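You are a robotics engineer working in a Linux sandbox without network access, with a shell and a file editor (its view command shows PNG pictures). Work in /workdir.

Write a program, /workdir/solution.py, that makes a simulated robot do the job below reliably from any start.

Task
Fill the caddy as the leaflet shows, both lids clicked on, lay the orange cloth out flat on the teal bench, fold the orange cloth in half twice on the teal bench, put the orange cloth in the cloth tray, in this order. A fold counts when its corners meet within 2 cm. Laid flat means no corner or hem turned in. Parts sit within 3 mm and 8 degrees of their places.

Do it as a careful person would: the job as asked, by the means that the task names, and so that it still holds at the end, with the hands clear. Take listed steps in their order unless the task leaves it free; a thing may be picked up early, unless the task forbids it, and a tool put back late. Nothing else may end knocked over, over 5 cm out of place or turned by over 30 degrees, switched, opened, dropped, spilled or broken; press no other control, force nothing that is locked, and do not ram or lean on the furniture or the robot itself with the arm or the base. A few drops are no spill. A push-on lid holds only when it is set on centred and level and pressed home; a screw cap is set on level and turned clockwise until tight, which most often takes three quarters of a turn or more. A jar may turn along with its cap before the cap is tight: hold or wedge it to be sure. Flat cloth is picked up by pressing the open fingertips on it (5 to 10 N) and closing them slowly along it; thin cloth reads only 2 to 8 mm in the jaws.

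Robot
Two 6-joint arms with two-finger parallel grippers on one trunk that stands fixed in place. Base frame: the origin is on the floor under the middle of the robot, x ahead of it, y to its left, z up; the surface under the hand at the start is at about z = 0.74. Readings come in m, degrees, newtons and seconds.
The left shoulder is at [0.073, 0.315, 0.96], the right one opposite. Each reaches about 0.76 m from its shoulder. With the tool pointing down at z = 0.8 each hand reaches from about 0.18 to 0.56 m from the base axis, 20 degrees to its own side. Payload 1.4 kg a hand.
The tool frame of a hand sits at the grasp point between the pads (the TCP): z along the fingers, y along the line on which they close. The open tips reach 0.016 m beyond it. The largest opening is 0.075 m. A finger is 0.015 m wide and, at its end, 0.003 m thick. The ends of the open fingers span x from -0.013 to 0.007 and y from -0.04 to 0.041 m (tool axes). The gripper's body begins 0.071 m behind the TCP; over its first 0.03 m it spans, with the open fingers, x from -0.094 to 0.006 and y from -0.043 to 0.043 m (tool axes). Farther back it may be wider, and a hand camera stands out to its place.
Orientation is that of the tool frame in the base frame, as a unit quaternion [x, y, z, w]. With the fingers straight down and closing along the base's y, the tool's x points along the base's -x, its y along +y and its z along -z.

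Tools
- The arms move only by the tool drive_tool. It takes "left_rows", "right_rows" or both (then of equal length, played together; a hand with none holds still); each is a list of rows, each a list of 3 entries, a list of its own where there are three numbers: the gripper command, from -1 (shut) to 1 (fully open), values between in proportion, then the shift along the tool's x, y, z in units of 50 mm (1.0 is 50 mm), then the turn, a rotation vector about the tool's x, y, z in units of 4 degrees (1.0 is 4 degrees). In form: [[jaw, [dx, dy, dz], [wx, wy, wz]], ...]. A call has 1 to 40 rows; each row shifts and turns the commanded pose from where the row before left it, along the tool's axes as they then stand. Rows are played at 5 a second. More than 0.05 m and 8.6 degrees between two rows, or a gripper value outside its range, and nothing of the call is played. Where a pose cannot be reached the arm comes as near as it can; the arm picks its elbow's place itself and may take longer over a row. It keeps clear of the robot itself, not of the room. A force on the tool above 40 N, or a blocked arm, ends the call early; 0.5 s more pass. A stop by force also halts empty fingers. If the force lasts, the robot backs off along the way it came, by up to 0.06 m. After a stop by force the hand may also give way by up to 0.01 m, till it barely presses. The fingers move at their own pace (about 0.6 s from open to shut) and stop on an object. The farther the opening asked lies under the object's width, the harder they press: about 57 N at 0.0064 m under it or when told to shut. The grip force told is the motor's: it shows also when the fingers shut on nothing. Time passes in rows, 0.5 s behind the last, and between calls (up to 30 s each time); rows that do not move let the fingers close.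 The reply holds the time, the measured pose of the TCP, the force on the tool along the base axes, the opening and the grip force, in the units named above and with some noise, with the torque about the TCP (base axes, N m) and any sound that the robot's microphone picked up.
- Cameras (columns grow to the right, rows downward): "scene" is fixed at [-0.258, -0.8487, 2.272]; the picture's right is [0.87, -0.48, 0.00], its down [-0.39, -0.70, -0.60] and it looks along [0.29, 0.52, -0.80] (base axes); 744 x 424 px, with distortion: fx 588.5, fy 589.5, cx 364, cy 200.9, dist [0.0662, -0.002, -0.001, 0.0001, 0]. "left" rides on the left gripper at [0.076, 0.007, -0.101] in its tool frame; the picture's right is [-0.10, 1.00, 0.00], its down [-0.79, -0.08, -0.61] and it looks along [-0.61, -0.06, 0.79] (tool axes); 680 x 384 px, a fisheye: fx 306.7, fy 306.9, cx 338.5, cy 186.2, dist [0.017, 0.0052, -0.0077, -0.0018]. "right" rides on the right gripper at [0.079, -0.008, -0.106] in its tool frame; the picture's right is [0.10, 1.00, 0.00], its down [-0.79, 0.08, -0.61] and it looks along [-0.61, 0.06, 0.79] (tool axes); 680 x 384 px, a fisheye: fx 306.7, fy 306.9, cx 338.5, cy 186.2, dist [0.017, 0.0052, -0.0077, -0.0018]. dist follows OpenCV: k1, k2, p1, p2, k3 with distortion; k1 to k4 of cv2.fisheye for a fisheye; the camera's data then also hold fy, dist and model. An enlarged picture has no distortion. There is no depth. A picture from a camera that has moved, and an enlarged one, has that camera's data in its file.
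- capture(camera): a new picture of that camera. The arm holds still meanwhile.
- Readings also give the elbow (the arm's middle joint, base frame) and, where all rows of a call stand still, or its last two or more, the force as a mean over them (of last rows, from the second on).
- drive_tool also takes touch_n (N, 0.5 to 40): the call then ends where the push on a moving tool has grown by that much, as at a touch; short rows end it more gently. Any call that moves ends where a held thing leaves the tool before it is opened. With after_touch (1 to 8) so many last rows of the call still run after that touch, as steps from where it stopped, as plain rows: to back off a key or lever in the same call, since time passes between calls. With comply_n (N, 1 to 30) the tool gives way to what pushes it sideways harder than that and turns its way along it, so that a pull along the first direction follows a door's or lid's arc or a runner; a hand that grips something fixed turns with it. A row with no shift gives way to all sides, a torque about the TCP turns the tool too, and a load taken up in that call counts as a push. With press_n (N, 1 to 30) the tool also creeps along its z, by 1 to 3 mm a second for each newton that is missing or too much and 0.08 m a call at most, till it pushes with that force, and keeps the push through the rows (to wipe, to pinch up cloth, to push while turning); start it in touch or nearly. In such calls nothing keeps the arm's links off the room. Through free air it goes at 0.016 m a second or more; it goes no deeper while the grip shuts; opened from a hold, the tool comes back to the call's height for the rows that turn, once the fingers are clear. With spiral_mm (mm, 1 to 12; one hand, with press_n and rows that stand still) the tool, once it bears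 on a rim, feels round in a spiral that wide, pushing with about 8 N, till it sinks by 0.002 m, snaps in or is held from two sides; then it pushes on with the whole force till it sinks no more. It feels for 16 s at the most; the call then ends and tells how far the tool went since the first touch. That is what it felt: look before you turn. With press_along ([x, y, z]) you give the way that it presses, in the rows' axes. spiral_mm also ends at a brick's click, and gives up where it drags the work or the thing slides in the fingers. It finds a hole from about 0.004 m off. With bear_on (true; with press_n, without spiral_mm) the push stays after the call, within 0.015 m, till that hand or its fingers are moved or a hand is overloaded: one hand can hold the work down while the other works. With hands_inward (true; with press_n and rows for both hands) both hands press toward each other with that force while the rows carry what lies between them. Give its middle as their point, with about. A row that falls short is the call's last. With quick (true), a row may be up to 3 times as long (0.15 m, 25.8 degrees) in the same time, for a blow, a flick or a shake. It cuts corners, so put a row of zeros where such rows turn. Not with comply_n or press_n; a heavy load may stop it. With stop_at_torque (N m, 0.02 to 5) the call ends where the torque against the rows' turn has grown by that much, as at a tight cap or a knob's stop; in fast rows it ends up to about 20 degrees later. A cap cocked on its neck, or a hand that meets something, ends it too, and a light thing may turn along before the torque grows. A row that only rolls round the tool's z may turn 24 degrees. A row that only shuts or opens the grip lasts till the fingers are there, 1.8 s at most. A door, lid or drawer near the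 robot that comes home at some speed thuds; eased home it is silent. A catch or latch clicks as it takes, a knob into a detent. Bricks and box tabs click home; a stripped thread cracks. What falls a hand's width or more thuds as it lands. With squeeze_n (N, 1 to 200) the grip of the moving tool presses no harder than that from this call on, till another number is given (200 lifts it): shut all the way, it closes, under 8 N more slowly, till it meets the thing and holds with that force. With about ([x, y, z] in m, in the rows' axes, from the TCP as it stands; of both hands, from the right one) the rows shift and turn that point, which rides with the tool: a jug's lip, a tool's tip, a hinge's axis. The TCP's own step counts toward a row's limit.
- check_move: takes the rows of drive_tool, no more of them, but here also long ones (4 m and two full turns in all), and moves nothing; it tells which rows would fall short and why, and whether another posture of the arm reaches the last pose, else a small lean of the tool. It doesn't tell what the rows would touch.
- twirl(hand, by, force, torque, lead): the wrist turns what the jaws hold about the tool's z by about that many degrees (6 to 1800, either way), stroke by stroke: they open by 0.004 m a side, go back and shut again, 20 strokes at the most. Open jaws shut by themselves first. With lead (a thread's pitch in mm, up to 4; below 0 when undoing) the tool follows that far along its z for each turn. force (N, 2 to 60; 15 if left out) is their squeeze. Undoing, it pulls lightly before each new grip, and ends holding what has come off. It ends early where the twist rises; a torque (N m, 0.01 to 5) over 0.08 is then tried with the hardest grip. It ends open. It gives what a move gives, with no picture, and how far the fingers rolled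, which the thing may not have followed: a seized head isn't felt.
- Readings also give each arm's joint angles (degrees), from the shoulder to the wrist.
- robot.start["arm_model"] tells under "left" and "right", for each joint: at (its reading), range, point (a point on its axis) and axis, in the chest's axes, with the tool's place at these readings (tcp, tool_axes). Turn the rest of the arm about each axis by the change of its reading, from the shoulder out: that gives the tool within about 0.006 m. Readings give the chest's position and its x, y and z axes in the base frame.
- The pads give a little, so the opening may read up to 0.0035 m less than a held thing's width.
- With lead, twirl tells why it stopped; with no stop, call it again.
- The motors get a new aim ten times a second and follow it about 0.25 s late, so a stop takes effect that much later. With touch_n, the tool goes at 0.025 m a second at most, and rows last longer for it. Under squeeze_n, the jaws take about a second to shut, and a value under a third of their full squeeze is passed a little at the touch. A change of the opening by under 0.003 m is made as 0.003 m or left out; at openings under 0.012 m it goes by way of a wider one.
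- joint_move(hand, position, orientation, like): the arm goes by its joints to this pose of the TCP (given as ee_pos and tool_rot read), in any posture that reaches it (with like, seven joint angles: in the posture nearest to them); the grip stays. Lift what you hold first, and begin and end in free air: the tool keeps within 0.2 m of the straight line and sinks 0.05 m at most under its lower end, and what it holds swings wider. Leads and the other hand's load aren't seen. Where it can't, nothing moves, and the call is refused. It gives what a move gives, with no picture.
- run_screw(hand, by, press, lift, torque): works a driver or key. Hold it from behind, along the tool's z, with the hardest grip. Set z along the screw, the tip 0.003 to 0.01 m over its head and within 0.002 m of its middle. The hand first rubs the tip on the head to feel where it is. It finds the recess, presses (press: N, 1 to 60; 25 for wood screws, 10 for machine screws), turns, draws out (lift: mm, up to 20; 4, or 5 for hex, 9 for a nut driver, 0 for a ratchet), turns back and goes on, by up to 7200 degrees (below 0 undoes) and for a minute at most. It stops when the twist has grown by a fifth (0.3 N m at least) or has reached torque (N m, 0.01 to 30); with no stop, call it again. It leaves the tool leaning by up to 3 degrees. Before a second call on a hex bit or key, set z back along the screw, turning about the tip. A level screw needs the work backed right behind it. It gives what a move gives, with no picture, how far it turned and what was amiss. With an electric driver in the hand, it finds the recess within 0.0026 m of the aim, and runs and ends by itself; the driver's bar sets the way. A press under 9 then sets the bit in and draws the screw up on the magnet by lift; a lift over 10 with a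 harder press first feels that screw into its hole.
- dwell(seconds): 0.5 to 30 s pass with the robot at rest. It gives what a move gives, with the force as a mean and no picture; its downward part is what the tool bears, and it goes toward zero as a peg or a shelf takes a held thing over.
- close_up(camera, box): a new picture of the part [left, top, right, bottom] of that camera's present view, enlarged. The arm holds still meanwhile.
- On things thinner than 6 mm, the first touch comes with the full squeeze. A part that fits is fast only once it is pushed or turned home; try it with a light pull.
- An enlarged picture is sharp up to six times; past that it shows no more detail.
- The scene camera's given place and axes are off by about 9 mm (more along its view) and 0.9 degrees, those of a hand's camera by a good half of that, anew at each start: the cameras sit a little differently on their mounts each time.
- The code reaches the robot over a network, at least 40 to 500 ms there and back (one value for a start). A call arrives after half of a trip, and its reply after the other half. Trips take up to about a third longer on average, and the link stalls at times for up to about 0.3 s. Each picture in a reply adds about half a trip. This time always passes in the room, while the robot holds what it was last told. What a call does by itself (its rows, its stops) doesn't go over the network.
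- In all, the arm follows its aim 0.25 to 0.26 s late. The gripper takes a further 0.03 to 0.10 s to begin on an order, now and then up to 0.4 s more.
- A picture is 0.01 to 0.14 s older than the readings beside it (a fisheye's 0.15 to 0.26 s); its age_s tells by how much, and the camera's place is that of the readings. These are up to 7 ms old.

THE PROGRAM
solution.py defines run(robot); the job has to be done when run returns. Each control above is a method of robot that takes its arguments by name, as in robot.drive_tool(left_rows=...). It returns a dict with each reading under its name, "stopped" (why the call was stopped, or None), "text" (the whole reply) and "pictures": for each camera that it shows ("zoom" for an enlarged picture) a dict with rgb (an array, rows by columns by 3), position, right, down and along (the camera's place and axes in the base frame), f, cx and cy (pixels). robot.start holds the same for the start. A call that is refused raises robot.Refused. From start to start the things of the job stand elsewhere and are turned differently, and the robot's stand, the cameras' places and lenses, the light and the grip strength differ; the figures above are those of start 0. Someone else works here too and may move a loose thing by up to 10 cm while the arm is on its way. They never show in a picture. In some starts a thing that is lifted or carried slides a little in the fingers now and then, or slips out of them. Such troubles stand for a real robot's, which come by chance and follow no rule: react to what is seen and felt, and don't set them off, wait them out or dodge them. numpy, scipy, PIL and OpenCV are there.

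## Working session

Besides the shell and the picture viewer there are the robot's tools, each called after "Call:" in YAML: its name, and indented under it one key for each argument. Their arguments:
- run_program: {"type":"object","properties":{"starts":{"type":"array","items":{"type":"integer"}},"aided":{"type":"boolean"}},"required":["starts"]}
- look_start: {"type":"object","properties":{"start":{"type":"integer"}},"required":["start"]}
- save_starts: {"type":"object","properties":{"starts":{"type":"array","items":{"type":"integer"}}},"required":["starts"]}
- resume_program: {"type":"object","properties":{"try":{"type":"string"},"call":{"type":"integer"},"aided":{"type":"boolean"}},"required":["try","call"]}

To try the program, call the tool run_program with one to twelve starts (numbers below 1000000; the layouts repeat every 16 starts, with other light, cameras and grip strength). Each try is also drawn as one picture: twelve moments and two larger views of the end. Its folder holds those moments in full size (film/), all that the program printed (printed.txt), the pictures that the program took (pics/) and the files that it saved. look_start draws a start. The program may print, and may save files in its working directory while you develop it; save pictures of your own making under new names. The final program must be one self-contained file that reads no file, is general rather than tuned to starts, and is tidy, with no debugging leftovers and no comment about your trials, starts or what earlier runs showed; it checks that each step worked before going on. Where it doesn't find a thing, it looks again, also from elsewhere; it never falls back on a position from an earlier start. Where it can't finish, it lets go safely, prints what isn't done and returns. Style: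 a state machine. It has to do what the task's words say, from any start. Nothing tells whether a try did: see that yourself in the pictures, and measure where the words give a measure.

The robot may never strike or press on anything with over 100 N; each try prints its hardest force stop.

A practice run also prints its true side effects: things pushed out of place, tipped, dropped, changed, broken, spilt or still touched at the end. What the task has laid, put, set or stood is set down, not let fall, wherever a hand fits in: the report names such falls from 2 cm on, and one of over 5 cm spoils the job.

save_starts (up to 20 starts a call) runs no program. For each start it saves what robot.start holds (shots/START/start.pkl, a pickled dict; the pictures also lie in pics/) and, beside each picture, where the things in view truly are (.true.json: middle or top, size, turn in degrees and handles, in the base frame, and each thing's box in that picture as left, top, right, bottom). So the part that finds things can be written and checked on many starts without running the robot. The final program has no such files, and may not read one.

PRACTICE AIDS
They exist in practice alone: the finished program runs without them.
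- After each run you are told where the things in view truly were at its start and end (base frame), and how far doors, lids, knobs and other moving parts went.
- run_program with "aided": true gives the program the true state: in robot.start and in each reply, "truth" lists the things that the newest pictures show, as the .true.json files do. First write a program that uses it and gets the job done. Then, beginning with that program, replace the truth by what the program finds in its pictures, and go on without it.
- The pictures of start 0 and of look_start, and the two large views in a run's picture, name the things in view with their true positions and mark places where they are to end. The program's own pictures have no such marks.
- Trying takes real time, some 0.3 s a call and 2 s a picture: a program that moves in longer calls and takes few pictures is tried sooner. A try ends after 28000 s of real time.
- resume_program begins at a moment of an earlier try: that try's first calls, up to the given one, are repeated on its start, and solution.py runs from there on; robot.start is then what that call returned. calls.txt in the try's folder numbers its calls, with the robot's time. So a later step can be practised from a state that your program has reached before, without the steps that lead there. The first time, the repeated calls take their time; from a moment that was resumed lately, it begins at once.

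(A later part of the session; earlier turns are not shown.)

```bash
cd /workdir/src; cat p7_cloth.py
```

```text
# --------------------------------------------------------------------- cloth

CLOTH = 0.305
ZONE = Plan((0.13, -0.65), (0.8, 0.5), 0.002)
LONG_LAY = ((0.347, 0.31), (0.317, 0.28), (0.062, 0.045), (0.027, 0.033), (0.0, 0.025))
SHORT_LAY = ((0.24, 0.175), (0.21, 0.14), (0.15, 0.115), (0.035, 0.025), (0.0, 0.012))


def on_bench(xy):
    xy = np.asarray(xy)[..., :2]
    return np.concatenate([xy, np.full_like(xy[..., :1], BENCH_Z)], -1)


class Shape:
    """The cloth's outline from above. Its tips and sides count from the near left corner and the near side."""

    def __init__(self, outline):
        self.outline = on_bench(outline)
        self.area = cv2.contourArea(np.float32(outline))
        quads = on_bench(list(itertools.combinations(cv2.convexHull(np.float32(outline))[:, 0].astype(float), 4)))
        tips = quads[cross(quads[:, 2] - quads[:, 0], quads[:, 3] - quads[:, 1])[:, 2].argmax()]
        self.tips = np.roll(tips, -np.argmin((tips + np.roll(tips, -1, 0))[:, 0]), 0)
        lines = []
        for i, (a, b) in enumerate(zip(self.tips, np.roll(self.tips, -1, 0))):
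            length, out = norm(b - a), cross(unit(b - a), UP)
            part, bulge = (self.outline - a) @ (b - a) / length ** 2, (self.outline - a) @ out
            middle = (np.abs(part - 0.5) < 0.33) & (bulge > -0.04)
            if middle.sum() < 5:
                raise Trouble("the cloth's outline is not clear")
            slope, offset = np.polyfit(part[middle], bulge[middle], 1)
            lines.append((a + out * offset, b - a + out * slope))
        self.corners = np.array([a + u * cross(b - a, v)[2] / cross(u, v)[2]
                                 for (a, u), (b, v) in zip(lines, lines[-1:] + lines)])
        self.middles = (self.corners + np.roll(self.corners, -1, 0)) / 2
        self.lengths = norm(self.corners - np.roll(self.corners, -1, 0))
        self.centre = self.corners.mean(0)
        self.spans = ((self.outline - self.centre) @ unit(self.corners - self.centre).T).max(0)

    def within(self, tip, depth):
        """A point that far inside a tip."""
        return tip + unit(self.outline[norm(self.outline - tip) < 0.04].mean(0) - tip) * depth

    def unevenness(self):
        """By what share the outline falls short of the whole square."""
        return max(1 - self.spans.min() / self.spans.max(), 1 - self.lengths.min() / self.lengths.max(),
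                   1.01 - self.area / CLOTH ** 2)

    def corner(self, way):
        """The index of the corner that lies farthest along a direction."""
        return int(np.argmax(self.corners @ way))


class Cloth:
    """Spreads, folds and stows the cloth."""

    def __init__(self, hands):
        self.hands = hands
        self.both = self.left, self.right = hands.left, hands.right

    @property
    def tray(self):
        return self.hands.survey.pose_of("tray")

    @property
    def site(self):
        """The middle of the free stretch of bench between tray and caddy."""
        return vec(np.clip(self.tray.p[0] + 0.01, 0.39, 0.43), self.tray.p[1] + 0.305, BENCH_Z)

    def _viewpoint(self, arm, target, alone):
        side, other = np.sign(arm.chain.base[1]), self.both[arm is self.left]
        for lean, distance, yaw in itertools.product((5, 10, 15, 20, 25, 30, 40), (0.44, 0.40), (55, 70, 40, 20, 0)):
            goal = self.hands.viewing(arm, target, pointing(-side * yaw, lean), distance, down=24)
            balls = arm.balls(goal)
            room = apart(balls, other.balls(other.pose)) - 0.03 if alone else (balls[:, 1] - target[1]) * side - BALL_RADII
            if arm.comfortable(goal) and np.all(room > 0):
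                return goal
        raise Trouble("there is no view of the cloth")

    @staticmethod
    def _outline(plan, pictures, z=BENCH_Z + 0.002):
        """The largest patch that some picture shows orange and none shows as bench or tray."""
        orange, teal, blue = (np.max([plan.view(picture, picture.colour(name), z) for picture in pictures], 0) > 0.5
                              for name in ("orange", "teal", "blue"))
        outlines = cv2.findContours(np.uint8(orange & ~teal & ~blue), cv2.RETR_EXTERNAL, cv2.CHAIN_APPROX_NONE)[0]
        outline = max(outlines, key=cv2.contourArea, default=None)
        if outline is None or cv2.contourArea(outline) * plan.cell ** 2 < 0.02 ** 2:
            raise Trouble("the cloth was not found")
        return plan.place(outline[:, 0, ::-1])

    def see(self, target, arms=None):
        """The cloth's shape, from pictures with the fingers open and shut."""
        hands, arms = self.hands, arms or self.both
        hands.travel({arm: self._viewpoint(arm, target, len(arms) == 1) for arm in arms}, 0.88, jaws=OPEN, rest=1)
        pictures = [hands.look(arm) for arm in arms]
        hands.grip(arms, 0.0)
        return Shape(self._outline(ZONE, pictures + [hands.look(arm) for arm in arms]))

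    def spot_corner(self, arm, near, outward):
        """The tip of a corner close by, and the direction into the cloth from it."""
        plan = Plan(near[:2] - 0.07, near[:2] + 0.07, 0.001)
        outline = on_bench(self._outline(plan, [self.hands.look(arm)]))
        tip = outline[np.argsort(outline @ outward)[-3:]].mean(0)
        if norm(tip - near) > 0.045:
            raise Trouble("the cloth's corner is not where it should be")
        return tip, unit(outline[norm(outline - tip) < 0.03].mean(0) - tip)

    def approach(self, spots, opening):
        """Bring the fingertips close over (point, yaw); a hand that holds the cloth leans out of the way."""
        hands = self.hands
        wishes = {arm: Stance(point + UP * 0.001, yaw, 0) for arm, (point, yaw) in spots.items()}
        holders = {arm: arm.stance for arm in self.both if arm.laden and arm not in spots}
        if holders:
            aside = hands.stances({**wishes, **holders}, opening, 0.03, ARM_GAP + 0.008)
            hands.sweep({arm: [aside[arm]] for arm in holders})
        stances = hands.stances(wishes, opening, sag=0.03)
        overs = hands.stances({arm: stance._replace(tip=tipped(*stance).p - tipped(*stance).R[:, 2] * 0.05)
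                               for arm, stance in stances.items()}, opening)
        hands.travel({arm: tipped(*stance) for arm, stance in overs.items()}, 0.82 if holders else 0.86,
                     jaws=opening, rest=1)
        return stances

    def touch_down(self, stances, force):
        hands, goals = self.hands, {arm: tipped(*stance) for arm, stance in stances.items()}
        hovers = {arm: shifted(goal, UP * 0.012) for arm, goal in goals.items()}
        hands.straight(hovers, 0.012, rest=1)
        hands.settle(hovers, 0.0015, 2)
        hands.straight(goals, 0.004)
        hands.push({arm: -force * UP for arm in stances})

    def pinch(self, stances, force=6, drift=np.zeros(3)):
        """Press the open fingertips on the cloth and close them along it."""
        hands, rows = self.hands, int(max(arm.jaw for arm in stances) / 0.005) + 1
        self.touch_down(stances, force)
        for _ in range(5):
            if hands.grip(stances, 0.0, rows, drift) and hands.grip(stances, 0.0, 2):
                break
            loose = [arm for arm in stances if arm.name in (hands.reply["stopped"] or "")]
            rows, drift = 4, np.zeros(3)
            if loose:
                hands.push({arm: -force * UP for arm in loose})
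        self.check_hold(stances)

    @staticmethod
    def check_hold(arms):
        if any(not 0.0008 < arm.width < 0.02 for arm in arms):
            raise Trouble("the cloth is not in the fingers")

    def rise(self, arms, height=0.07):
        self.hands.sweep({arm: [arm.stance._replace(tip=arm.stance.tip + UP * height)] for arm in arms})

    def release(self, arms, opening=0.04):
        self.hands.grip(arms, opening, 4)
        self.rise(arms)

    def line(self):
        """The middle, the heading and the length of the line from the right fingertips to the left."""
        left, right = (arm.stance.tip for arm in self.both)
        return (left + right) / 2, heading(left - right), norm(left - right)

    def swing(self, stops, length, step=0.015):
        """Carry the line between the hands through stops: (its middle, its heading, the two hands' yaws)."""
        self.hands.sweep({arm: [Stance(middle + towards(way) * length * side, yaws[i], 0) for middle, way, yaws in stops]
                          for i, (arm, side) in enumerate(zip(self.both, (0.5, -0.5)))}, step, rest=1)
        self.check_hold(self.both)

    def hoist(self, top, way, yaws, length):
        """Lift the cloth off the bench, then turn it in the air."""
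        middle, first, _ = self.line()
        held, spin = np.array([arm.stance.yaw for arm in self.both]), np.degrees(wrapped(np.radians(way - first)))
        aloft = vec((middle + top)[:2] / 2, top[2] - 0.25 * (top[2] - BENCH_Z))
        self.swing([(middle + UP * 0.05, first, held), (aloft, first, held)]
                   + [(top, first + spin * part, held + (yaws - held) * part) for part in (1 / 3, 2 / 3, 1)], length, 0.02)

    def spread(self, shape, side):
        """Take up one side by its corners, stretch it, and lay the cloth down by dragging it towards the robot."""
        ends = shape.tips[[side, (side + 1) % 4]]
        spin = np.degrees(wrapped(np.radians(90 - heading(ends[0] - ends[1]))))
        self.pinch(self.approach({arm: (shape.within(end, 0.018), yaw - spin / 2)
                                  for arm, end, yaw in zip(self.both, ends, (-45, 45))}, 0.05))
        yaws = np.clip([arm.stance.yaw + spin for arm in self.both], -100, 100)
        top, easy, length = self.site + UP * 0.32, np.array([-30.0, 30.0]), self.line()[2]
        self.hoist(top, 90, easy, length)
        while length < CLOTH - 0.028 and length - self.line()[2] < 0.01:
            length = min(length + 0.024, CLOTH - 0.028)
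            self.swing([(top, 90, easy)], length, 0.02)
        self.swing([(self.site + vec(back - 0.137, 0, height), 90, easy if height > 0.1 else yaws)
                    for back, height in LONG_LAY], self.line()[2])
        self.release(self.both)

    def drag(self, shape, away):
        """Press on the far or the near corners and pull them along and apart: what is turned under behind unrolls."""
        hands, leading, trailing = self.hands, *([[3, 2], [0, 1]][::1 if away else -1])
        spots = [shape.within(tip, 0.022) for tip in shape.tips[leading]]
        veer = 2 * (shape.spans[trailing] - 0.5 * shape.spans[leading]) @ [1, -1]
        middle = vec(0.63 if away else 0.285, self.site[1] + np.clip(veer, -0.02, 0.0 if away else 0.04), BENCH_Z)
        half = min(norm(spots[0] - spots[1]) + 0.04, CLOTH - 0.022) / 2
        stances = self.approach({arm: (spot, hands.bearing(arm, spot)) for arm, spot in zip(self.both, spots)}, 0.0)
        self.touch_down(stances, 3)
        hands.sweep({arm: [stances[arm]._replace(tip=middle + vec(0, side, 0.001), lean=0)]
                     for arm, side in zip(self.both, (half, -half))}, 0.012, press=3, rest=1)
        self.rise(self.both, 0.05)
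        return middle + vec(-0.135 if away else 0.135, 0, 0)

    def strip_place(self):
        """The middle and the heading of the once folded cloth; askew, so that both hands fit at its near end."""
        return vec(0.46, np.clip(0, self.tray.p[1] + 0.27, self.tray.p[1] + 0.28 + 0.07 * (self.tray.p[0] > 0.41)), BENCH_Z), 28.0

    def fold_once(self, shape):
        """Hang the cloth from the ends of its middle line and lay it down double. The right hand keeps its hold."""
        ends = shape.middles[[3, 1]]
        ends += unit(ends[::-1] - ends) * [[0.015], [0.012]]
        self.pinch(self.approach({arm: (end, heading(ends[0] - ends[1])) for arm, end in zip(self.both, ends)}, 0.05))
        centre, way = self.strip_place()
        stops = [(centre + towards(way + 90) * (back - CLOTH / 4) + UP * height, way, np.array([way, way]))
                 for back, height in SHORT_LAY]
        length = self.line()[2] + 0.003
        self.hoist(*stops[0], length)
        self.swing(stops[1:], length, 0.012)
        self.release([self.left])
        return centre, way

    def fold_twice(self, strip, way):
        """Carry the near end over to the far one. The hands turn as the end does, so that it comes to lie flat."""
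        hands, left, right = self.hands, self.left, self.right
        near, far = (strip.corners[strip.corner(towards(way + angle))] for angle in (135, 45))
        way = heading(far - near)
        along, across = towards(way), towards(way + 90)
        left.strictness = 5
        stance = self.approach({left: (near + towards(way - 45) * 0.016, way - 45)}, 0.06)[left]
        tip, inward = self.spot_corner(left, near, towards(way + 135))
        self.pinch({left: stance._replace(tip=tip + inward * 0.016 + UP * 0.001)})
        left.strictness = right.strictness = 2
        starts, width = on_bench([arm.stance.tip for arm in self.both]), self.line()[2]

        def arc(corner, *stops):
            ends = corner - across * [[0.002], [0.002 + width]] - along * [[0.043], [0.028]]
            hands.sweep({arm: [Stance(start + (end - start) * part + UP * height, way + first + spin * turned, 0)
                               for part, height, turned in stops]
                         for arm, start, end, first, spin in zip(self.both, starts, ends, (-45, 0), (-90, -130))},
                        0.01, rest=1)
            self.check_hold(self.both)

        far = far - along * 0.09
        arc(far, (0, 0.04, 0.2), (0, 0.13, 0.6), (0.25, 0.11, 0.8), (0.7, 0.045, 1))
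        far = self.spot_corner(left, far, towards(way + 45))[0]
        arc(far, (1, 0.014, 1))
        self.release(self.both)
        return far, way

    def smooth(self, corner, way, inside):
        """Sweep the fingertips outward just over the top layers, which turns a curled corner flat."""
        hands, along = self.hands, towards(way)
        start = corner - along * 0.065 - towards(way + 90) * inside + UP * 0.009
        stance = hands.stances({self.left: Stance(start, way - 90, 0)}, 0.0)[self.left]
        goal = {self.left: tipped(*stance)}
        hands.travel({self.left: shifted(tipped(*stance), UP * 0.03)}, 0.82, jaws=0.0)
        hands.straight(goal, 0.008, rest=1)
        hands.settle(goal, 0.001, 2)
        hands.sweep({self.left: [stance._replace(tip=start + along * ahead + UP * height)
                                 for ahead, height in ((0.08, 0), (0.09, 0.03))]}, 0.008)

    def stow(self, packet, way):
        """Take the packet by its last crease, which wraps all layers, and draw it over the rim into the tray."""
        hands, right = self.hands, self.right
        side = int(np.argmax(packet.middles @ towards(way + 180)))
        first = heading(cross(packet.corners[(side + 1) % 4] - packet.corners[side], UP)) % 360
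        last = 270 + np.degrees(wrapped(4 * turn_of(self.tray.R)[2]) / 4)
        spot = packet.middles[side] - towards(first) * 0.008
        hands.park(self.left)
        right.strictness = 4
        self.pinch(self.approach({right: (spot, first - 180 + 90)}, 0.044), 5, -towards(first) * 0.022)
        right.strictness = 1
        end = self.tray.p + towards(last) * 0.062
        stops = [(spot + UP * 0.015, first)] + [(end - towards(last) * back + UP * height, last) for back, height in (
            (0.24, 0.03), (0.2, 0.045), (0.1, 0.045), (0.02, 0.025), (0, 0.016))]
        hands.sweep({right: [Stance(tip, course - 90, 0) for tip, course in stops]}, 0.012, rest=1)
        self.check_hold([right])
        self.release([right], 0.03)
```

```bash
cd /workdir/src; cat p1_arm.py
```

```text
# ---------------------------------------------------------------------- arms

JOINTS = [0, 1, 3, 4, 5, 6]
LIMIT_MARGIN = np.radians(3.0)
HAND_MASS_CENTRE = np.array([-0.04, 0.0, -0.12])
STIFFNESS = np.array([80.0, 80.0, 80.0, 10.0, 10.0, 10.0])
BACKMOST_SHOULDER = np.radians(-26)
LEAST_BEND = np.radians(15)
HAND_BALLS = np.array([(0, 0, 0), (-0.044, 0.035, -0.08), (-0.044, -0.035, -0.08), (-0.044, 0, -0.166),
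                       (0.078, 0, -0.115)])
BALL_RADII = np.array([0.025, 0.054, 0.054, 0.078, 0.05, 0.075, 0.07, 0.075, 0.082])
PLATFORM_EDGE = np.array([0.16, 0.87])


def apart(first, second):
    """The gap between two arms, given the middles of their balls."""
    return (norm(first[..., None, :] - second[..., None, :, :]) - BALL_RADII - BALL_RADII[:, None]).min((-1, -2))


class Chain:
    """Kinematics of one arm: a turret, three parallel pitch joints and a two-axis wrist."""

    def __init__(self, model, chest):
        self.at = np.radians(model["at"])[JOINTS]
        self.low, self.high = np.radians(model["range"])[JOINTS].T
        self.points = np.array(model["point"])[JOINTS] + chest
        self.axes = unit(np.array(model["axis"])[JOINTS])
        self.tool = Pose(np.array(model["tcp"]) + chest, squared_up(np.array(model["tool_axes"]).T))
        self.wrist = self.points[5] + self.axes[5] * ((self.points[4] - self.points[5]) @ self.axes[5])
        self.radial = cross(self.axes[1], UP)
        self.base = self.points[0]
        self.upper, self.fore = (self._in_plane(link) for link in np.diff(self.points[1:4], axis=0))
        self.low[1:3] = BACKMOST_SHOULDER, self.at[2] - np.angle(self.fore / self.upper) + LEAST_BEND

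    def frames(self, q):
        """The tool's pose, and a point on and the direction of each joint's axis."""
        rot, shift, points, axes = np.eye(3), np.zeros(3), [], []
        for point, axis, angle in zip(self.points, self.axes, q - self.at):
            points.append(rot @ point + shift)
            axes.append(rot @ axis)
            step = turn(axis * angle)
            shift, rot = shift + rot @ (point - step @ point), rot @ step
        return Pose(rot @ self.tool.p + shift, rot @ self.tool.R), np.array(points), np.array(axes)

    def forward(self, q):
        return self.frames(q)[0]

    def jacobian(self, q, at=None):
        pose, points, axes = self.frames(q)
        return np.vstack([np.cross(axes, (pose.p if at is None else at) - points).T, axes.T])

    def _in_plane(self, v):
        return v[..., 2] + 1j * dot(v, self.radial)

    def links(self, q):
        """Where the elbow and the forearm's end are, for one or many sets of joint angles."""
        swing, first, second = np.moveaxis(q - self.at, -1, 0)[:3]
        elbow = spun(self.axes[1], first, self.points[2] - self.points[1]) + self.points[1] - self.base
        end = spun(self.axes[1], first + second, self.points[3] - self.points[2]) + elbow
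        return [self.base + spun(self.axes[0], swing, point) for point in (elbow, end)]

    def inverse(self, pose):
        """Elbow-up joint angles for one or many poses; beyond reach the elbow comes out straight."""
        pitch_axis, tool = self.axes[1], self.tool
        wrist = pose.p + pose.R @ to_local(tool, self.wrist) - self.base
        swing = angle_about(UP, self.radial, wrist)
        wrist, back, along = (spun(UP, -swing, v) for v in (wrist, pose.R[..., 0], pose.R[..., 2]))
        tilt_axis = np.sign(self.axes[4] @ cross(pitch_axis, tool.R[:, 2])) * unit(cross(pitch_axis, along))
        pitch = angle_about(pitch_axis, self.axes[4], tilt_axis)
        link, tool_back, tool_along, roll_axis = (spun(pitch_axis, pitch, v) for v in (
            self.points[3] - self.wrist, tool.R[:, 0], tool.R[:, 2], self.axes[5]))
        span = self._in_plane(self.base + wrist + link - self.points[1])
        cosine = (abs(self.upper) ** 2 + abs(span) ** 2 - abs(self.fore) ** 2) / (2 * abs(self.upper) * abs(span))
        elbow = abs(self.upper) * span / abs(span) * np.exp(-1j * np.arccos(np.clip(cosine, -1, 1)))
        first, second = np.angle(elbow / self.upper), np.angle((span - elbow) / self.fore)
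        tilt = angle_about(tilt_axis, tool_along, along)
        roll = angle_about(spun(tilt_axis, tilt, roll_axis), spun(tilt_axis, tilt, tool_back), back)
        q = self.at + np.stack([swing * self.axes[0][2], first, second - first, pitch - second, tilt, roll], -1)
        middle = (self.low + self.high) / 2
        return middle + wrapped(q - middle)

    def room(self, q):
        return np.minimum(q - self.low, self.high - q).min(-1)

    def refine(self, q, pose, spread=0.001):
        """Joint angles near q that fit a read pose."""
        for _ in range(2):
            now, jac = self.forward(q), self.jacobian(q)
            weight = 1 / vec([1e-4] * 3, [spread] * 3)
            miss = vec(pose.p - now.p, turn_of(pose.R @ now.R.T)) * weight
            jac = jac * weight[:, None]
            q = q + np.linalg.solve(jac.T @ jac + np.eye(6) / 0.001 ** 2, jac.T @ miss)
        return q


class Arm:
    """One arm: its readings, the pose it was last told, its friction and its calibration."""

    strictness = 1.0

    def __init__(self, name, start):
        self.name = name
        self.chain = Chain(start["arm_model"][name], np.array(start["chest position"]))
        self.q = self.chain.at.copy()
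        self.told = self.chain.tool
        self.jaw = self.width = start[name + "_width"]
        self.force = np.zeros(3)
        self.squeeze = 0.0
        self.drag = np.radians([[0.35, 1.1, 0.8, 0.8, 0.8, 0.8]]) * [[-1], [1]]
        self.way = np.zeros(6)
        self.astray = False
        self.errors = np.zeros(13)
        camera = Picture(start["pictures"][name]).pose
        self.mount = Pose(to_local(self.chain.tool, camera.p), self.chain.tool.R.T @ camera.R)

    def read(self, reply):
        name = self.name
        if name + "_ee_pos" not in reply:
            return
        pose = Pose(np.array(reply[name + "_ee_pos"]), Rotation.from_quat(reply[name + "_tool_rot"]).as_matrix())
        self.q = self.chain.refine(np.radians(reply[name + "_joint angles"])[JOINTS], pose)
        self.width = reply[name + "_width"]
        self.squeeze = reply[name + "_finger_force"]
        self.force = np.array(reply.get(name + "_mean force", reply[name + "_force"]))

    def error_basis(self, q, pose):
        """How the joints' true angles depend on their errors: offsets, the elbow's sag and the turret's scale."""
        chain = self.chain
        lever = pose.p + pose.R @ HAND_MASS_CENTRE - chain.links(q)[0]
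        basis = np.tile(np.eye(6, 8), q.shape[:-1] + (1, 1))
        basis[..., 2, 6] = dot(cross(lever, -UP), spun(chain.axes[0], q[..., 0] - chain.at[0], chain.axes[2]))
        basis[..., 0, 7] = q[..., 0]
        return basis

    def true_pose(self, q, errors):
        """The errors are eight of the joints, then the shift and the tilt of the arm's foot."""
        tool = self.chain.forward(q + self.error_basis(q, self.chain.forward(q)) @ errors[:8])
        foot, tilt = self.chain.base, turn(vec(errors[11:], 0))
        return Pose(foot + errors[8:11] + tilt @ (tool.p - foot), tilt @ tool.R)

    def error_jacobian(self, q):
        pose = self.chain.forward(q)
        swivel = np.cross(np.eye(3), pose.p - self.chain.base).T
        foot = np.block([[np.eye(3), swivel], [np.zeros((3, 3)), np.eye(3)]])
        return np.hstack([self.chain.jacobian(q) @ self.error_basis(q, pose), foot[:, :5]])

    @property
    def pose(self):
        return self.true_pose(self.q, self.errors)

    @property
    def stance(self):
        return stance_of(self.pose)

    @property
    def laden(self):
        return self.width > self.jaw + 0.0008 and self.jaw < 0.001

    def solve(self, pose):
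        """The readings at which the tool truly has a pose, or each of many."""
        foot, tilt = self.chain.base, turn(vec(self.errors[11:], 0))
        pose = Pose(foot + (pose.p - foot - self.errors[8:11]) @ tilt, tilt.T @ pose.R)
        q = self.chain.inverse(pose)
        return q - self.error_basis(q, pose) @ self.errors[:8]

    def reaches(self, pose, margin=LIMIT_MARGIN):
        return self.chain.room(self.solve(pose)) >= margin

    def balls(self, pose):
        """The middles of balls that enclose hand and forearm."""
        elbow, end = (point[..., None, :] for point in self.chain.links(self.solve(pose)))
        return np.concatenate([carried(pose, HAND_BALLS), end + (elbow - end) * [[0], [0.28], [0.56], [0.85]]], -2)

    def comfortable(self, pose, sag=0.0):
        """Whether poses are well in reach and, even if commanded that much lower, clear of the robot's platform."""
        beyond = np.maximum(self.balls(pose)[..., ::2] - PLATFORM_EDGE - [0, sag], 0)
        return self.reaches(pose, 2 * LIMIT_MARGIN) & np.all(norm(beyond) > BALL_RADII - 0.005, -1)

    def joints_for(self, pose):
        if not self.reaches(pose, 0.0):
            raise Trouble(f"the {self.name} hand cannot reach {np.round(pose.p, 3)}")
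        return self.solve(pose)

    @property
    def lag(self):
        return self.chain.refine(self.chain.inverse(self.told), self.told) - self.q

    def commands(self, path, share=1.0):
        """Joint commands that lead each moving joint by its friction."""
        lead, before, out = self.lag.clip(*self.drag), self.q, []
        for q in path:
            moving = np.abs(q - before) > np.radians(0.025)
            way = np.sign(q - before)
            drag = np.where(way > 0, self.drag[1], self.drag[0])
            lead = np.where(moving, drag * share, lead)
            self.way = np.where(moving, way, self.way)
            before = np.where(moving, q, before)
            out.append(q + lead if self.chain.room(q + lead) > 0 else q)
        return out

    def effort(self, q, force, point=(0, 0, TIP)):
        """The lead of the joints that makes a point of the tool push with a force."""
        return self.chain.jacobian(q, to_world(self.chain.forward(q), point))[:3].T @ force / STIFFNESS

    def learn(self, before):
        """Take the lag of the joints that have just slid as their friction."""
        lag = self.lag
        for joint, moved in enumerate(self.q - before):
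            if moved * self.way[joint] > np.radians(0.08) and abs(lag[joint]) < np.radians(3):
                side = int(moved > 0)
                gain = 0.8 if abs(moved) < np.radians(3) else 0.3
                self.drag[side, joint] += gain * (lag[joint] - self.drag[side, joint])
        self.drag.sort(axis=0)


class Motion:
    """Moves the arms in true coordinates and takes pictures."""

    def __init__(self, robot):
        self.robot = robot
        self.arms = {name: Arm(name, robot.start) for name in HANDS}
        self.reply = robot.start

    def call(self, control, **arguments):
        try:
            reply = getattr(self.robot, control)(**arguments)
        except self.robot.Refused as refusal:
            raise Trouble(f"{control} was refused: {refusal}") from refusal
        for arm in self.arms.values():
            arm.read(reply)
        self.reply = reply
        return reply

    def play(self, tracks, **options):
        """Play lists of (commanded pose, opening), one for each arm. True if all of it ran."""
        count = max(len(track) for track in tracks.values())
        tracks = {arm: [(arm.told, arm.jaw)] + track + track[-1:] * (count - len(track))
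                  for arm, track in tracks.items()}
        steps = {arm: [track[0]] for arm, track in tracks.items()}
        for i in range(count):
            pairs = {arm: track[i:i + 2] for arm, track in tracks.items()}
            size = max(max(norm(b.p - a.p) / 0.049, norm(turn_of(a.R.T @ b.R)) / np.radians(8.4))
                       for (a, _), (b, _) in pairs.values())
            parts = int(size) + 1
            for arm, ((a, _), (b, jaw)) in pairs.items():
                steps[arm] += [(between(a, b, (k + 1) / parts), jaw) for k in range(parts)]
        total = len(next(iter(steps.values()))) - 1
        return all(self._drive({arm: track[i:i + 41] for arm, track in steps.items()}, options)
                   for i in range(0, total, 40))

    def _drive(self, tracks, options):
        rows = {arm.name + "_rows": [[float(np.clip(2 * jaw / OPEN - 1, -1, 1)),
                                      (to_local(a, b.p) / 0.05).round(7).tolist(),
                                      (np.degrees(turn_of(a.R.T @ b.R)) / 4).round(7).tolist()]
                                     for (a, _), (b, jaw) in zip(track, track[1:])]
                for arm, track in tracks.items()}
        reply = self.call("drive_tool", **rows, **options)
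        cut = reply["stopped"] or "out of reach" in reply["text"]
        row = re.search(r"row (\d+)", reply["stopped"] or reply["text"]) if cut else None
        for arm, track in tracks.items():
            last = min(int(row.group(1)), len(track) - 1) if row else len(track) - 1
            arm.told, arm.jaw = track[last]
            now = arm.chain.forward(arm.q)
            if "now the measured one" in reply["text"]:
                arm.told = now
            elif "row's line" in reply["text"]:
                along = unit(arm.told.p - track[last - 1][0].p)
                arm.told = shifted(arm.told, along * ((now.p - arm.told.p) @ along))
            elif cut:
                arm.told = between(track[last - 1][0], arm.told, 0.5)
            arm.astray |= bool(cut) and "now the measured one" not in reply["text"]
        return not cut

    def follow(self, paths, jaws=None, share=1.0, rest=0, press=0.0, **options):
        """Take the arms through lists of joint readings, one a row, with the fingertips pressing down so hard."""
        tracks, befores = {}, {}
        for arm, path in paths.items():
            self.regain(arm)
            jaw = arm.jaw if jaws is None else jaws
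            track = [(arm.chain.forward(q + arm.effort(q, -press * UP)), jaw) for q in arm.commands(path, share)]
            tracks[arm], befores[arm] = track + track[-1:] * rest, arm.q
        done = self.play(tracks, **options)
        if done and not press:
            for arm, before in befores.items():
                arm.learn(before)
        return done

    @staticmethod
    def paces(length, step):
        """Parts of a way, one a row, that start and end gently."""
        count = int(np.ceil(length / step)) or 1
        weights = np.minimum(np.minimum(np.arange(1, count + 3), np.arange(count + 2, 0, -1)), 3.0)
        if count < 3:
            weights = np.ones(count)
        return np.cumsum(weights) / weights.sum()

    def through(self, ways, step, **options):
        """Move at an even pace through lists of joint readings, equally many for each arm."""
        knots = {arm: np.array([arm.q, *way]) for arm, way in ways.items()}
        lengths = [np.maximum(norm(np.diff([arm.chain.forward(q).p for q in way], axis=0)),
                              0.25 * np.abs(np.diff(way, axis=0)).max(1)) for arm, way in knots.items()]
        marks = vec(0, np.cumsum(np.max(lengths, 0) + 1e-6))
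        parts = self.paces(marks[-1], step) * marks[-1]
        return self.follow({arm: np.column_stack([np.interp(parts, marks, joint) for joint in way.T])
                            for arm, way in knots.items()}, **options)

    def straight(self, goals, step=0.02, **options):
        """Move the tools along straight lines, cutting past what is out of reach on the way."""
        ways = {}
        for arm, goal in goals.items():
            poses = [between(arm.pose, goal, part) for part in np.arange(1, 8) / 8]
            way = np.array([arm.q, *map(arm.solve, poses), arm.joints_for(goal)])
            known = np.flatnonzero(vec(1, arm.chain.room(way[1:]) >= 0))
            ways[arm] = np.column_stack([np.interp(range(1, 9), known, joint) for joint in way[known].T])
        return self.through(ways, step, **options)

    def settle(self, goals, within=0.0005, tries=5, point=np.zeros(3)):
        """Creep on until a point of each tool is where the goals have it."""
        for _ in range(tries):
            paths = {}
            for arm, goal in goals.items():
                now = arm.pose
                if (norm(to_world(now, point) - to_world(goal, point)) > within
                        or norm(turn_of(goal.R @ now.R.T)) > np.radians(0.2) + within * 8):
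                    paths[arm] = [arm.joints_for(goal)]
            if not paths or not self.follow(paths, share=0.95, rest=1):
                return

    def regain(self, arm):
        """In free air, make sure of the commanded pose after a call that was cut short."""
        if arm.astray:
            now, arm.astray = arm.chain.forward(arm.q), False
            with suppress(Trouble):
                self.call("joint_move", hand=arm.name, position=now.p.tolist(),
                          orientation=Rotation.from_matrix(now.R).as_quat().tolist())
                arm.told = now

    def push(self, loads, point=(0, 0, TIP), rows=3, **options):
        """Lead each tool from where it stands so that a point of it presses with a force."""
        return self.play({arm: [(arm.chain.forward(arm.q + arm.lag + arm.effort(arm.q, force, point) * share), arm.jaw)
                                for share in np.arange(1, rows + 1) / rows] for arm, force in loads.items()}, **options)

    def grip(self, arms, opening, rows=1, drift=np.zeros(3), **options):
        """Open or shut the fingers, evenly over some rows, while the hands drift."""
        return self.play({arm: [(shifted(arm.told, drift * part), arm.jaw + (opening - arm.jaw) * part)
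                                for part in np.arange(1, rows + 1) / rows] for arm in arms}, **options)

    def picture(self, camera, box=None):
        if box is None:
            return Picture(self.call("capture", camera=camera)["pictures"][camera])
        return Picture(self.call("close_up", camera=camera, box=[int(v) for v in box])["pictures"]["zoom"])
```

```bash
cd /workdir/src; cat p4_hands.py; cat dbg.py x0.py xc.py x6.py build.sh; cat ../dev/dry.sh
```

```text
# ------------------------------------------------------------ looking and going

CRUISE = 0.95
ARM_GAP = 0.012
VIEWS = ((0, 0, 0, 0.36), (-50, 10, 15, 0.30), (45, 25, -15, 0.33), (-20, 35, 0, 0.40), (25, -8, 20, 0.30),
         (-75, 0, -15, 0.33), (70, 5, 10, 0.32))
YAW_STEPS, LEAN_STEPS = (grid.ravel() for grid in np.meshgrid(np.arange(-120.0, 121, 6), np.arange(-60.0, 81, 4)))
Post = namedtuple("Post", "foot radius height")


class Hands(Motion):
    """Motion that is guided by the hand cameras."""

    def __init__(self, robot):
        super().__init__(robot)
        self.survey = Survey(self.arms.values())
        self.left, self.right = self.arms["left"], self.arms["right"]
        self.own = {self.left: "caddy", self.right: "tray"}
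        self.posts = {}

    def look(self, arm, box=None, fixtures=(), search=False):
        """A posed picture; the named fixtures in it refine the calibration."""
        picture = self.survey.adopt(self.picture(arm.name, box), arm)
        picture.shows = [name for name in fixtures if self.survey.observe(picture, name, search)]
        return picture

    @staticmethod
    def viewing(arm, target, rot, distance, down=17.0, aside=0.0):
        """The tool's pose from which a target shows at these angles from the fingers' direction."""
        sight = unit(vec(-np.tan(np.radians(down)), np.tan(np.radians(aside)), 1))
        return Pose(target - rot @ (sight * distance + arm.mount.p), rot)

    @staticmethod
    def bearing(arm, point):
        return heading(point - arm.chain.base)

    def gaps(self, points, ignore=()):
        """How far points are from the caddy, the leaflet and walls beyond it, the tray's rim and the standing parts."""
        x, y, z = np.moveaxis(to_local(self.survey.pose_of("caddy"), points), -1, 0)
        caddy, tray = FIXTURES["caddy"], FIXTURES["tray"]
        across = np.abs(to_local(self.survey.pose_of("tray"), points)[..., :2]).max(-1)
        gaps = {"caddy": np.maximum.reduce([np.abs(x) - caddy.half[0], np.abs(y) - caddy.half[1], z - caddy.height]),
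                "leaflet": np.maximum.reduce([0.05 + 0.6 * z - 0.8 * x, -0.19 - y, z - 0.26]),
                "walls": np.minimum(0.29 - x, 0.37 - y),
                "tray": np.maximum(np.abs(across - tray.half[0] + 0.003) - 0.003, z - tray.height)}
        for name, (foot, radius, height) in self.posts.items():
            gaps[name] = np.maximum(norm(points[..., :2] - foot[:2]) - radius, points[..., 2] - foot[2] - height)
        return np.minimum.reduce([gap for name, gap in gaps.items() if name not in ignore])

    def clearance(self, arm, poses, opening, ignore=()):
        """How far a hand keeps from all things at each of several poses; only the fingers may touch the bench."""
        fingers, body = (carried(poses, points) for points in hand_points(opening))
        forearm = self.gaps(arm.balls(poses)[..., 5:, :]) - BALL_RADII[5:]
        return np.concatenate([self.gaps(fingers, ignore), self.gaps(body), body[..., 2] - BENCH_Z, forearm], -1).min(-1)

    def stances(self, wishes, opening, sag=0.0, gap=ARM_GAP):
        """The stances nearest to the wished ones that are in reach and clear of all things and of each other."""
        options = []
        for arm, (tip, yaw, lean) in wishes.items():
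            yaws, leans = yaw + YAW_STEPS, lean + LEAN_STEPS
            poses = tipped(tip, yaws, leans)
            costs = np.hypot(arm.strictness * YAW_STEPS, 1.3 * LEAN_STEPS)
            costs = 0.3 * costs if arm.laden else costs + 30 * (leans < -0.5)
            good = np.flatnonzero(arm.comfortable(poses, sag) & (leans > (-40 if arm.laden else -15)))
            clear = self.clearance(arm, picked(poses, good), arm.width if arm.laden else opening)
            if np.all(clear < 0):
                raise Trouble(f"the {arm.name} hand finds no room at {np.round(tip, 3)}")
            costs[good] = np.hypot(costs[good], 8000 * np.maximum(0.012 - clear, 0))
            good = good[clear >= 0]
            options.append((costs[good] ** 2, yaws[good], leans[good], arm.balls(picked(poses, good))))
        options += [(np.zeros(1), None, None, arm.balls(arm.pose)[None]) for arm in self.own if arm not in wishes]
        return {arm: Stance(wishes[arm].tip, yaws[i], leans[i])
                for arm, (_, yaws, leans, _), i in zip(wishes, options, self._pair(*options, gap))}

    @staticmethod
    def _pair(first, second, gap):
        """The cheapest pair of two arms' options in which they keep clear of each other."""
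        order = np.argsort(first[0][:, None] + second[0], axis=None)
        for start in range(0, min(len(order), 100000), 2000):
            i, j = np.divmod(order[start:start + 2000], len(second[0]))
            clear = np.flatnonzero(apart(first[3][i], second[3][j]) > gap)
            if len(clear):
                return i[clear[0]], j[clear[0]]
        raise Trouble("the hands would meet")

    def _course(self, ways, gap):
        """Joint readings along lists of wished stances, and the index of the wish that each is on its way to."""
        knots = {arm: np.array([vec(*stance) for stance in (arm.stance, *way)]) for arm, way in ways.items()}
        for way in knots.values():
            way[:, 3] = np.unwrap(way[:, 3], period=360)
        lengths = np.max([norm(np.diff(way, axis=0) * [1, 1, 1, 0.002, 0.002]) for way in knots.values()], 0)
        paths, legs, last = {arm: [] for arm in ways}, [], {arm: way[0] for arm, way in knots.items()}
        for i, length in enumerate(lengths):
            for part in np.linspace(0, 1, int(length / 0.04) + 2)[1:]:
                wishes = {arm: way[i] + (way[i + 1] - way[i]) * part for arm, way in knots.items()}
                stay = 0.0 if (i, part) == (len(lengths) - 1, 1) else 0.3
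                wishes = {arm: Stance(wish[:3], *(wish + (last[arm] - wish) * stay)[3:]) for arm, wish in wishes.items()}
                for arm, stance in self.stances(wishes, max(arm.jaw for arm in ways), gap=gap).items():
                    last[arm] = vec(*stance)
                    paths[arm].append(arm.solve(tipped(*stance)))
                legs.append(i)
        return paths, legs

    def sweep(self, ways, step=0.015, **options):
        """Take the fingertips through lists of wished stances, with more room if the robot finds the arms too near."""
        for gap in ARM_GAP + np.array([0.0, 0.015, 0.03]):
            paths, legs = self._course(ways, gap)
            if self.through(paths, step, **options):
                return
            if self.reply["stopped"]:
                break
            leg = legs[np.argmin(sum(norm(path - arm.q) for arm, path in paths.items()))]
            ways, step = {arm: way[leg:] for arm, way in ways.items()}, step * 0.7
        raise Trouble(f"a move was stopped: {self.reply['stopped'] or 'out of reach'}")

    def raised(self, arm, pose, height):
        """A reachable pose at least this high, over or else behind the given one."""
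        lifted = shifted(pose, UP * max(height - pose.p[2], 0))
        yaw = self.bearing(arm, pose.p)
        for back, lean in itertools.product((0, 0.03, 0.06, 0.1, 0.15), (0, 8, 16, 25)):
            goal = Pose(lifted.p - towards(yaw) * back, turn(towards(yaw - 90) * np.radians(lean)) @ pose.R)
            if arm.reaches(goal):
                return goal
        raise Trouble(f"the {arm.name} hand has no room above {np.round(pose.p, 3)}")

    def swing(self, goals, step, detour=True, **options):
        """Turn each joint evenly, both arms together or one first, so that they keep clear of each other."""
        ways = {arm: np.linspace(arm.q, arm.joints_for(goals[arm]) if arm in goals else arm.q, 11) for arm in self.own}
        left, right = (arm.balls(stacked([arm.true_pose(q, arm.errors) for q in way])) for arm, way in ways.items())
        gaps, even = apart(left[:, None], right), np.arange(11)
        early, late = np.minimum(np.arange(21), 10), np.maximum(np.arange(21) - 10, 0)
        timing = max(((even, even), (early, late), (late, early)), key=lambda t: min(gaps[t][1:-1].min(), 2 * ARM_GAP))
        if detour and gaps[timing].min() < min(gaps[0, 0], ARM_GAP) - 0.008 and not any(arm.laden for arm in ways):
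            homes = {arm: self.home(arm) for arm in self.own}
            return self.swing(homes, step, False) and self.swing(goals, step, False, **options)
        return self.through({arm: ways[arm][steps[1:]] for arm, steps in zip(ways, timing) if arm in goals}, step,
                            **options)

    def travel(self, goals, height=CRUISE, **options):
        """Go up, across and down to the goals."""
        overs = {arm: self.raised(arm, goal, height) for arm, goal in goals.items()}
        low = any(goal.p[2] < height for goal in goals.values())
        for pace in (0.025, 0.015, 0.01):
            ups = {arm: self.raised(arm, arm.pose, height) for arm in goals if arm.pose.p[2] < height - 0.02}
            if ((not ups or self.straight(ups, pace)) and self.swing(overs, 1.6 * pace, **({} if low else options))
                    and (not low or self.straight(goals, pace, **options))):
                return
            if self.reply["stopped"]:
                break
        raise Trouble(f"a move was stopped: {self.reply['stopped'] or 'out of reach'}")

    @staticmethod
    def home(arm):
        """A pose on the hand's own side, high over the bench's front edge."""
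        yaw = np.sign(arm.chain.base[1]) * 25
        return Pose(vec(arm.chain.base[:2], 1.0) + towards(yaw) * 0.24, pointing(yaw))

    def park(self, *arms):
        self.travel({arm: self.home(arm) for arm in arms}, jaws=OPEN)

    def find_fixtures(self):
        """Look about until each hand has seen its own fingers and, roughly, the fixture on its side."""
        blind, places = set(self.own), {}
        for aside, out, yaw in ((0, 0.22, 0), (0.1, 0.22, 25), (-0.1, 0.22, -25), (0, 0.3, 0), (0.1, 0.27, -40),
                                (-0.1, 0.27, 40), (0, 0.18, 50), (0, 0.18, -50)):
            arms = [arm for arm in self.own if arm in blind or arm not in places]
            if not arms:
                break
            self.travel({arm: Pose(vec(arm.chain.base[:2] + [out, aside], 1.0), pointing(yaw, 8)) for arm in arms},
                        jaws=OPEN, rest=1)
            for arm in arms:
                picture = self.look(arm)
                if arm in blind and self.survey.observe_fingers(picture):
                    blind.remove(arm)
                place = self.survey.match(picture, self.own[arm])
                if place is not None:
                    places[arm] = vec(place[:2], BENCH_Z)
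        if len(places) < len(self.own):
            raise Trouble("the caddy or the tray was not found")
        return places

    def fixture_view(self, arm, target, swing, lean, roll, distance):
        tray, yaw = self.own[arm] == "tray", self.bearing(arm, target) + swing * np.sign(arm.chain.base[1])
        for more, farther, down in itertools.product((0, 10, 20), (0, 0.04, -0.03), (19, 25)):
            rot = turn(towards(yaw) * np.radians(roll)) @ pointing(yaw, lean + more)
            goal = self.viewing(arm, target, rot, distance + farther + 0.04 * tray, down + 6 * tray)
            if goal.p[2] > 0.9 and arm.comfortable(goal):
                return goal
        return None

    def calibrate(self):
        """Look at the fixtures from many sides, which tells how the arms truly stand."""
        places, seen = self.find_fixtures(), dict.fromkeys(self.own, 0)
        for view in VIEWS * 2:
            goals = {arm: self.fixture_view(arm, places[arm], *view) for arm in self.own if seen[arm] < 6}
            goals = {arm: goal for arm, goal in goals.items() if goal is not None}
            if goals:
                self.travel(goals, 0.9, rest=1)
            for arm in goals:
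                if self.look(arm, fixtures=[self.own[arm]], search=True).shows:
                    places[arm] = self.survey.pose_of(self.own[arm]).p
                    seen[arm] += 1
        if min(seen.values()) < 3:
            raise Trouble("the caddy or the tray was not seen clearly")
        for arm, other in ((self.left, self.right), (self.right, self.left)):
            self.park(other)
            self.look_across(arm, self.own[other])
        self.park(self.right)

    def look_across(self, arm, name):
        """Look at the other hand's fixture, which ties the two arms' calibrations together."""
        target, side = self.survey.pose_of(name).p, np.sign(arm.chain.base[1])
        for spot in ((0.33, 0.02 * side), (0.42, 0.08 * side), (0.25, 0.0)):
            yaw = heading(target - vec(spot, 0))
            goal = Pose(vec(spot, 1.02), pointing(yaw, 25))
            if arm.comfortable(goal):
                self.travel({arm: goal}, rest=1)
                if self.look(arm, fixtures=[name], search=True).shows:
                    return


import pickle as _pk, time as _tm, os as _os, traceback as _tb
LOG = []
def log(*a):
    LOG.append(a)
def say(*a):
    LOG.append(('say', ' '.join(np.array2string(x, precision=4, suppress_small=True, max_line_width=200) if isinstance(x, np.ndarray) else (f'{x:.4f}' if isinstance(x, float) else str(x)) for x in a)))
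def dump():
    _pk.dump(LOG, open('log.pkl', 'wb'))
    open('say.txt', 'w').write('\n'.join(e[1] for e in LOG if e[0] == 'say')+'\n')
_call = Motion.call
def _logged(self, control, **arguments):
    r = _call(self, control, **arguments)
    self.calls = getattr(self, 'calls', 0) + 1
    if r.get('truth'): self.truth = {**getattr(self,'truth',{}), **{t['name']: t for t in r['truth'] if 'centre' in t or 'bench' in t['name']}}
    LOG.append(('call', self.calls, control, arguments, r))
    return r
Motion.call = _logged
_look = Hands.look
def _looked(self, arm, *a, **k):
    p = _look(self, arm, *a, **k)
    LOG.append(('look', self.calls, arm.name, tuple(p.pose), tuple(p.tool), p.opening, self.survey.state.copy()))
    return p
Hands.look = _looked
def truth(m, name):
    return {**{t['name']: t for t in m.robot.start.get('truth', []) if 'centre' in t or 'bench' in t['name']}, **getattr(m, 'truth', {})}[name]
def gauge(m):
    if 'centre' not in truth(m,'cloth tray'): m.truth['cloth tray']['centre']=m.truth['cloth tray']['top']
    return vec((m.survey.pose_of('caddy').p[:2] - truth(m, 'cleaning caddy')['centre'][:2] + m.survey.pose_of('tray').p[:2] - truth(m, 'cloth tray')['centre'][:2]) / 2, 0)
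class _P(_pk.Pickler):
    def persistent_id(self, o):
        if o is _ROBOT[0]: return 'robot'
        if isinstance(o, type) and globals().get(o.__name__) is o and o.__module__ == __name__: return 'class:' + o.__name__
class _U(_pk.Unpickler):
    def persistent_load(self, i): return _ROBOT[0] if i == 'robot' else globals()[i[6:]]
_ROBOT = [None]
def checkpoint(m, obj=None, tag=''):
    say('checkpoint', m.calls, tag, 't=%.0f' % m.reply.get('time_s',0))
    reply, m.reply = m.reply, {k: v for k, v in m.reply.items() if k != 'pictures'}
    _P(open('ck%d.pkl' % m.calls, 'wb')).dump(obj or m); m.reply = reply
def restore(path):
    o = _U(open(path, 'rb')).load(); m = getattr(o, 'hands', o)
    for a in m.arms.values(): a.__dict__.setdefault('astray', False); a.chain=Chain(_ROBOT[0].start['arm_model'][a.name], np.array(_ROBOT[0].start['chest position'])) if 'FAKE' in globals() else a.chain
    return o
def guarded(robot, work):
    _ROBOT[0] = robot
    try: work(robot)
    except Exception as e: say("EXC",repr(e),[(f.name,f.lineno) for f in _tb.extract_tb(e.__traceback__)][1:]); print("EXC",repr(e)[:150])
    finally: dump()
def run(robot): guarded(robot, work)
def corners(m): return np.array(truth(m,'orange cloth')['own_corners'])+gauge(m)
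def mm(a): return str((np.asarray(a)*1e3).round().astype(int).tolist())
def tell(m,tag):
    t=truth(m,'orange cloth'); say(tag,m.calls,'open',t['lies_open'],'top',t['top_z'],mm(corners(m)))
def _js(s):
    import json; return json.load(open(f'/workdir/shots/{s}/pics/000_scene.true.json'))['things']
def layout(robot):
    if 'FAKE' in globals(): return FAKE
    def key(T): return np.array([t for t in T if t['name']=='orange cloth'][0]['own_corners'])
    k=int(np.argmin([np.abs(key(_js(s))-key(robot.start['truth'])).sum() for s in range(16)]))
    base=_pk.load(open(f'/workdir/shots/{k}/start.pkl','rb'))['pictures']['scene']
    return k+16*int(norm(np.array(base['position'])-robot.start['pictures']['scene']['position'])>1e-3)
def begin(robot):
    """fresh: calibrate; resumed: the checkpoint whose hands stand as now"""
    import glob
    if 'FAKE' in globals():
        m=restore(glob.glob('/workdir/runs/018_start%d/ck*.pkl'%(FAKE%16))[0]); m.posts={}; m.variant=FAKE; m.stage=0
        for a in m.arms.values(): a.told=a.chain.forward(a.q)
        if _os.environ.get('XY'):
            X,Y=map(float,_os.environ['XY'].split(',')); m.survey.state[38:40]=X-.005,Y+.26; m.survey.state[41:43]=X-.105,Y-.4
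            m.posts={n:Post(to_world(m.survey.pose_of('caddy'),vec(x,y,.006)),r,.1) for n,(x,y,r) in HOLES.items()}
        return m
    if RESUME=='auto':
        import glob
        q=np.array(robot.start['left_joint angles']+robot.start['right_joint angles']) if 'left_ee_pos' in robot.start else None
        run,call=eval(open('/workdir/next.txt').read())[nth(FIRST)]; ck=sorted(glob.glob('/workdir/runs/%s/ck*.pkl'%run),key=lambda f:int(f.split('ck')[-1][:-4])); m=restore([f for f in ck if int(f.split('ck')[-1][:-4])<=call][-1])
        m.calls=call; m.call('dwell',seconds=.5)
        for a in m.arms.values(): a.jaw=a.width*(a.width>.005); a.astray=True; m.regain(a)
        return m
    if RESUME: return restore('/workdir/runs/%s.pkl'%RESUME)
    m=Hands(robot); m.variant=layout(robot); m.stage=0; m.calibrate()
    m.truth={**{t['name']:t for t in robot.start['truth'] if 'centre' in t},**m.truth}; checkpoint(m); return m

def rect(m,p,hx,hy,yaw=0): m.model=p+np.array([[1,1,0],[1,-1,0],[-1,-1,0],[-1,1,0.]])*[hx,hy,0]@turn(UP*np.radians(yaw)).T
def seen(m,C,target,tag,arms=None):
    if 'FAKE' in globals():
        try: C.see(target,arms)
        except Trouble as e:
            if 'not found' not in str(e) and 'not clear' not in str(e): raise
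        q=m.model; d=q-q.mean(0); q=q[np.argsort(np.arctan2(d[:,1],d[:,0]))]
        return Shape(np.vstack([np.linspace(q[i-1],q[i],100) for i in range(4)])[:,:2])
    s=C.see(target,arms); t=truth(m,'orange cloth'); c=corners(m)
    log('see',m.calls,tag,s.outline[:,:2],s.tips[:,:2],c); d=np.sort(norm(c[:,None]-c[None])[np.triu_indices(4,1)])
    say(tag,m.calls,'open %.2f top %d'%(t['lies_open'],t['top_z']*1e3-740),'A%.2f U%.3f'%(s.area/CLOTH**2,s.unevenness()),'len',mm(s.lengths),'span',mm(s.spans),'gaps',mm(d[:2] if 'fold1' in tag else d[-2:] if tag[0]!='r' else d[:1]))
    return s
_pinch=Cloth.pinch
def _p(self,st,*a,**k):
    try: _pinch(self,st,*a,**k)
    finally: say('  pinch',self.hands.calls,*['%s %.0f/%.0f w%.1f %s'%(a.name[0],*a.stance[1:],a.width*1e3,mm(a.stance.tip-s.tip)) for a,s in st.items()],*['held %.0f/%.0f'%a.stance[1:] for a in self.both if a.laden and a not in st])
Cloth.pinch=_p
_rel=Cloth.release
def _r(self,arms,*a,**k):
    say('  drop',self.hands.calls,*['%s %.0f/%.0f w%.1f %s'%(a.name[0],*a.stance[1:],a.width*1e3,mm(a.stance.tip)) for a in arms]); _rel(self,arms,*a,**k)
Cloth.release=_r
_sc=Cloth.spot_corner
def _s(self,arm,near,out):
    if 'FAKE' in globals(): return near,-out
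    r=_sc(self,arm,near,out); c=corners(self.hands); c=c[np.argsort(norm(c-r[0]))[:2]]; say('  corner',self.hands.calls,'off',mm(r[0]-near),'true',mm(c-r[0])); return r
Cloth.spot_corner=_s
def nth(first):
    import glob
    return int(_os.environ.get('NTH',0)) if 'FAKE' in globals() else max(int(d.split('/')[-1][:3]) for d in glob.glob('/workdir/runs/[0-9][0-9][0-9]_*'))-first

def peek(m,F,H):
    L=m.left; m.park(m.right); m.travel({L:m.viewing(L,F,pointing(H-100,20),.2,10)},.85,rest=1,jaws=OPEN); m.look(L)
def flatten(m,C):
    c=C.site; rect(m,c,.12,.12); n=0; sides=[0,3,1,0,3,1]
    for i in range(12):
        s=seen(m,C,c,'r%d'%i); near=s.centre[0]<.46
        if near and s.unevenness()<.045+.002*i: return s
        if s.area<.68*CLOTH**2 or n>5: C.spread(s,sides.pop(0)); c=C.site; n=0
        else: c=C.drag(s,near); n+=1
        rect(m,c,.152*(1 if i>1 else .9),.152)
    raise Trouble('not flat')
def work(robot):
    m=begin(robot); C=Cloth(m)
    if not hasattr(m,'flat'): m.flat=flatten(m,C); checkpoint(m,tag='flat')
    if not hasattr(m,'strip'):
        c,m.way=C.fold_once(m.flat); rect(m,c,.152,.076,m.way); m.strip=seen(m,C,c,'fold1',[m.left]); checkpoint(m,tag='strip')
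    def tell(t): say(t,m.calls,mm((corners(m)-F)@np.array([towards(H),towards(H+90),UP]).T))
    if not hasattr(m,'packet'):
        F,H=C.fold_twice(m.strip,m.way); m.left.strictness=m.right.strictness=1; peek(m,F,H); tell('free'); C.smooth(F,H,.014); peek(m,F,H); tell('wiped')
        c=F-(towards(H)+towards(H+90))*.076; rect(m,c,.076,.076,H); m.packet=seen(m,C,c,'fold2'); m.way=H; checkpoint(m,tag='packet')
    C.stow(m.packet,m.way); rect(m,C.tray.p,.076,.076); seen(m,C,C.tray.p,'tray',[m.right]); checkpoint(m)
#!/bin/bash
cd /workdir/src; cat $(ls p[0-9]_*.py) "$@" > ../solution.py; [ $# -gt 0 ] && echo "RESUME='$R'" >> ../solution.py; python3 -c "import ast;ast.parse(open('../solution.py').read())"
for k in "$@"; do b=$((k%16)); n=$(ls ../runs/018_start$b/ck* | grep -o 'ck[0-9]*' | tr -d ck); echo "== $k"; K=$k python3 fake.py 018_start$b $n v | grep -E "${G:-EXC|calls|UNRE|pinch}" | cut -c1-${W:-60} | awk '{printf "%s | ", $0} END {print ""}'; done
```

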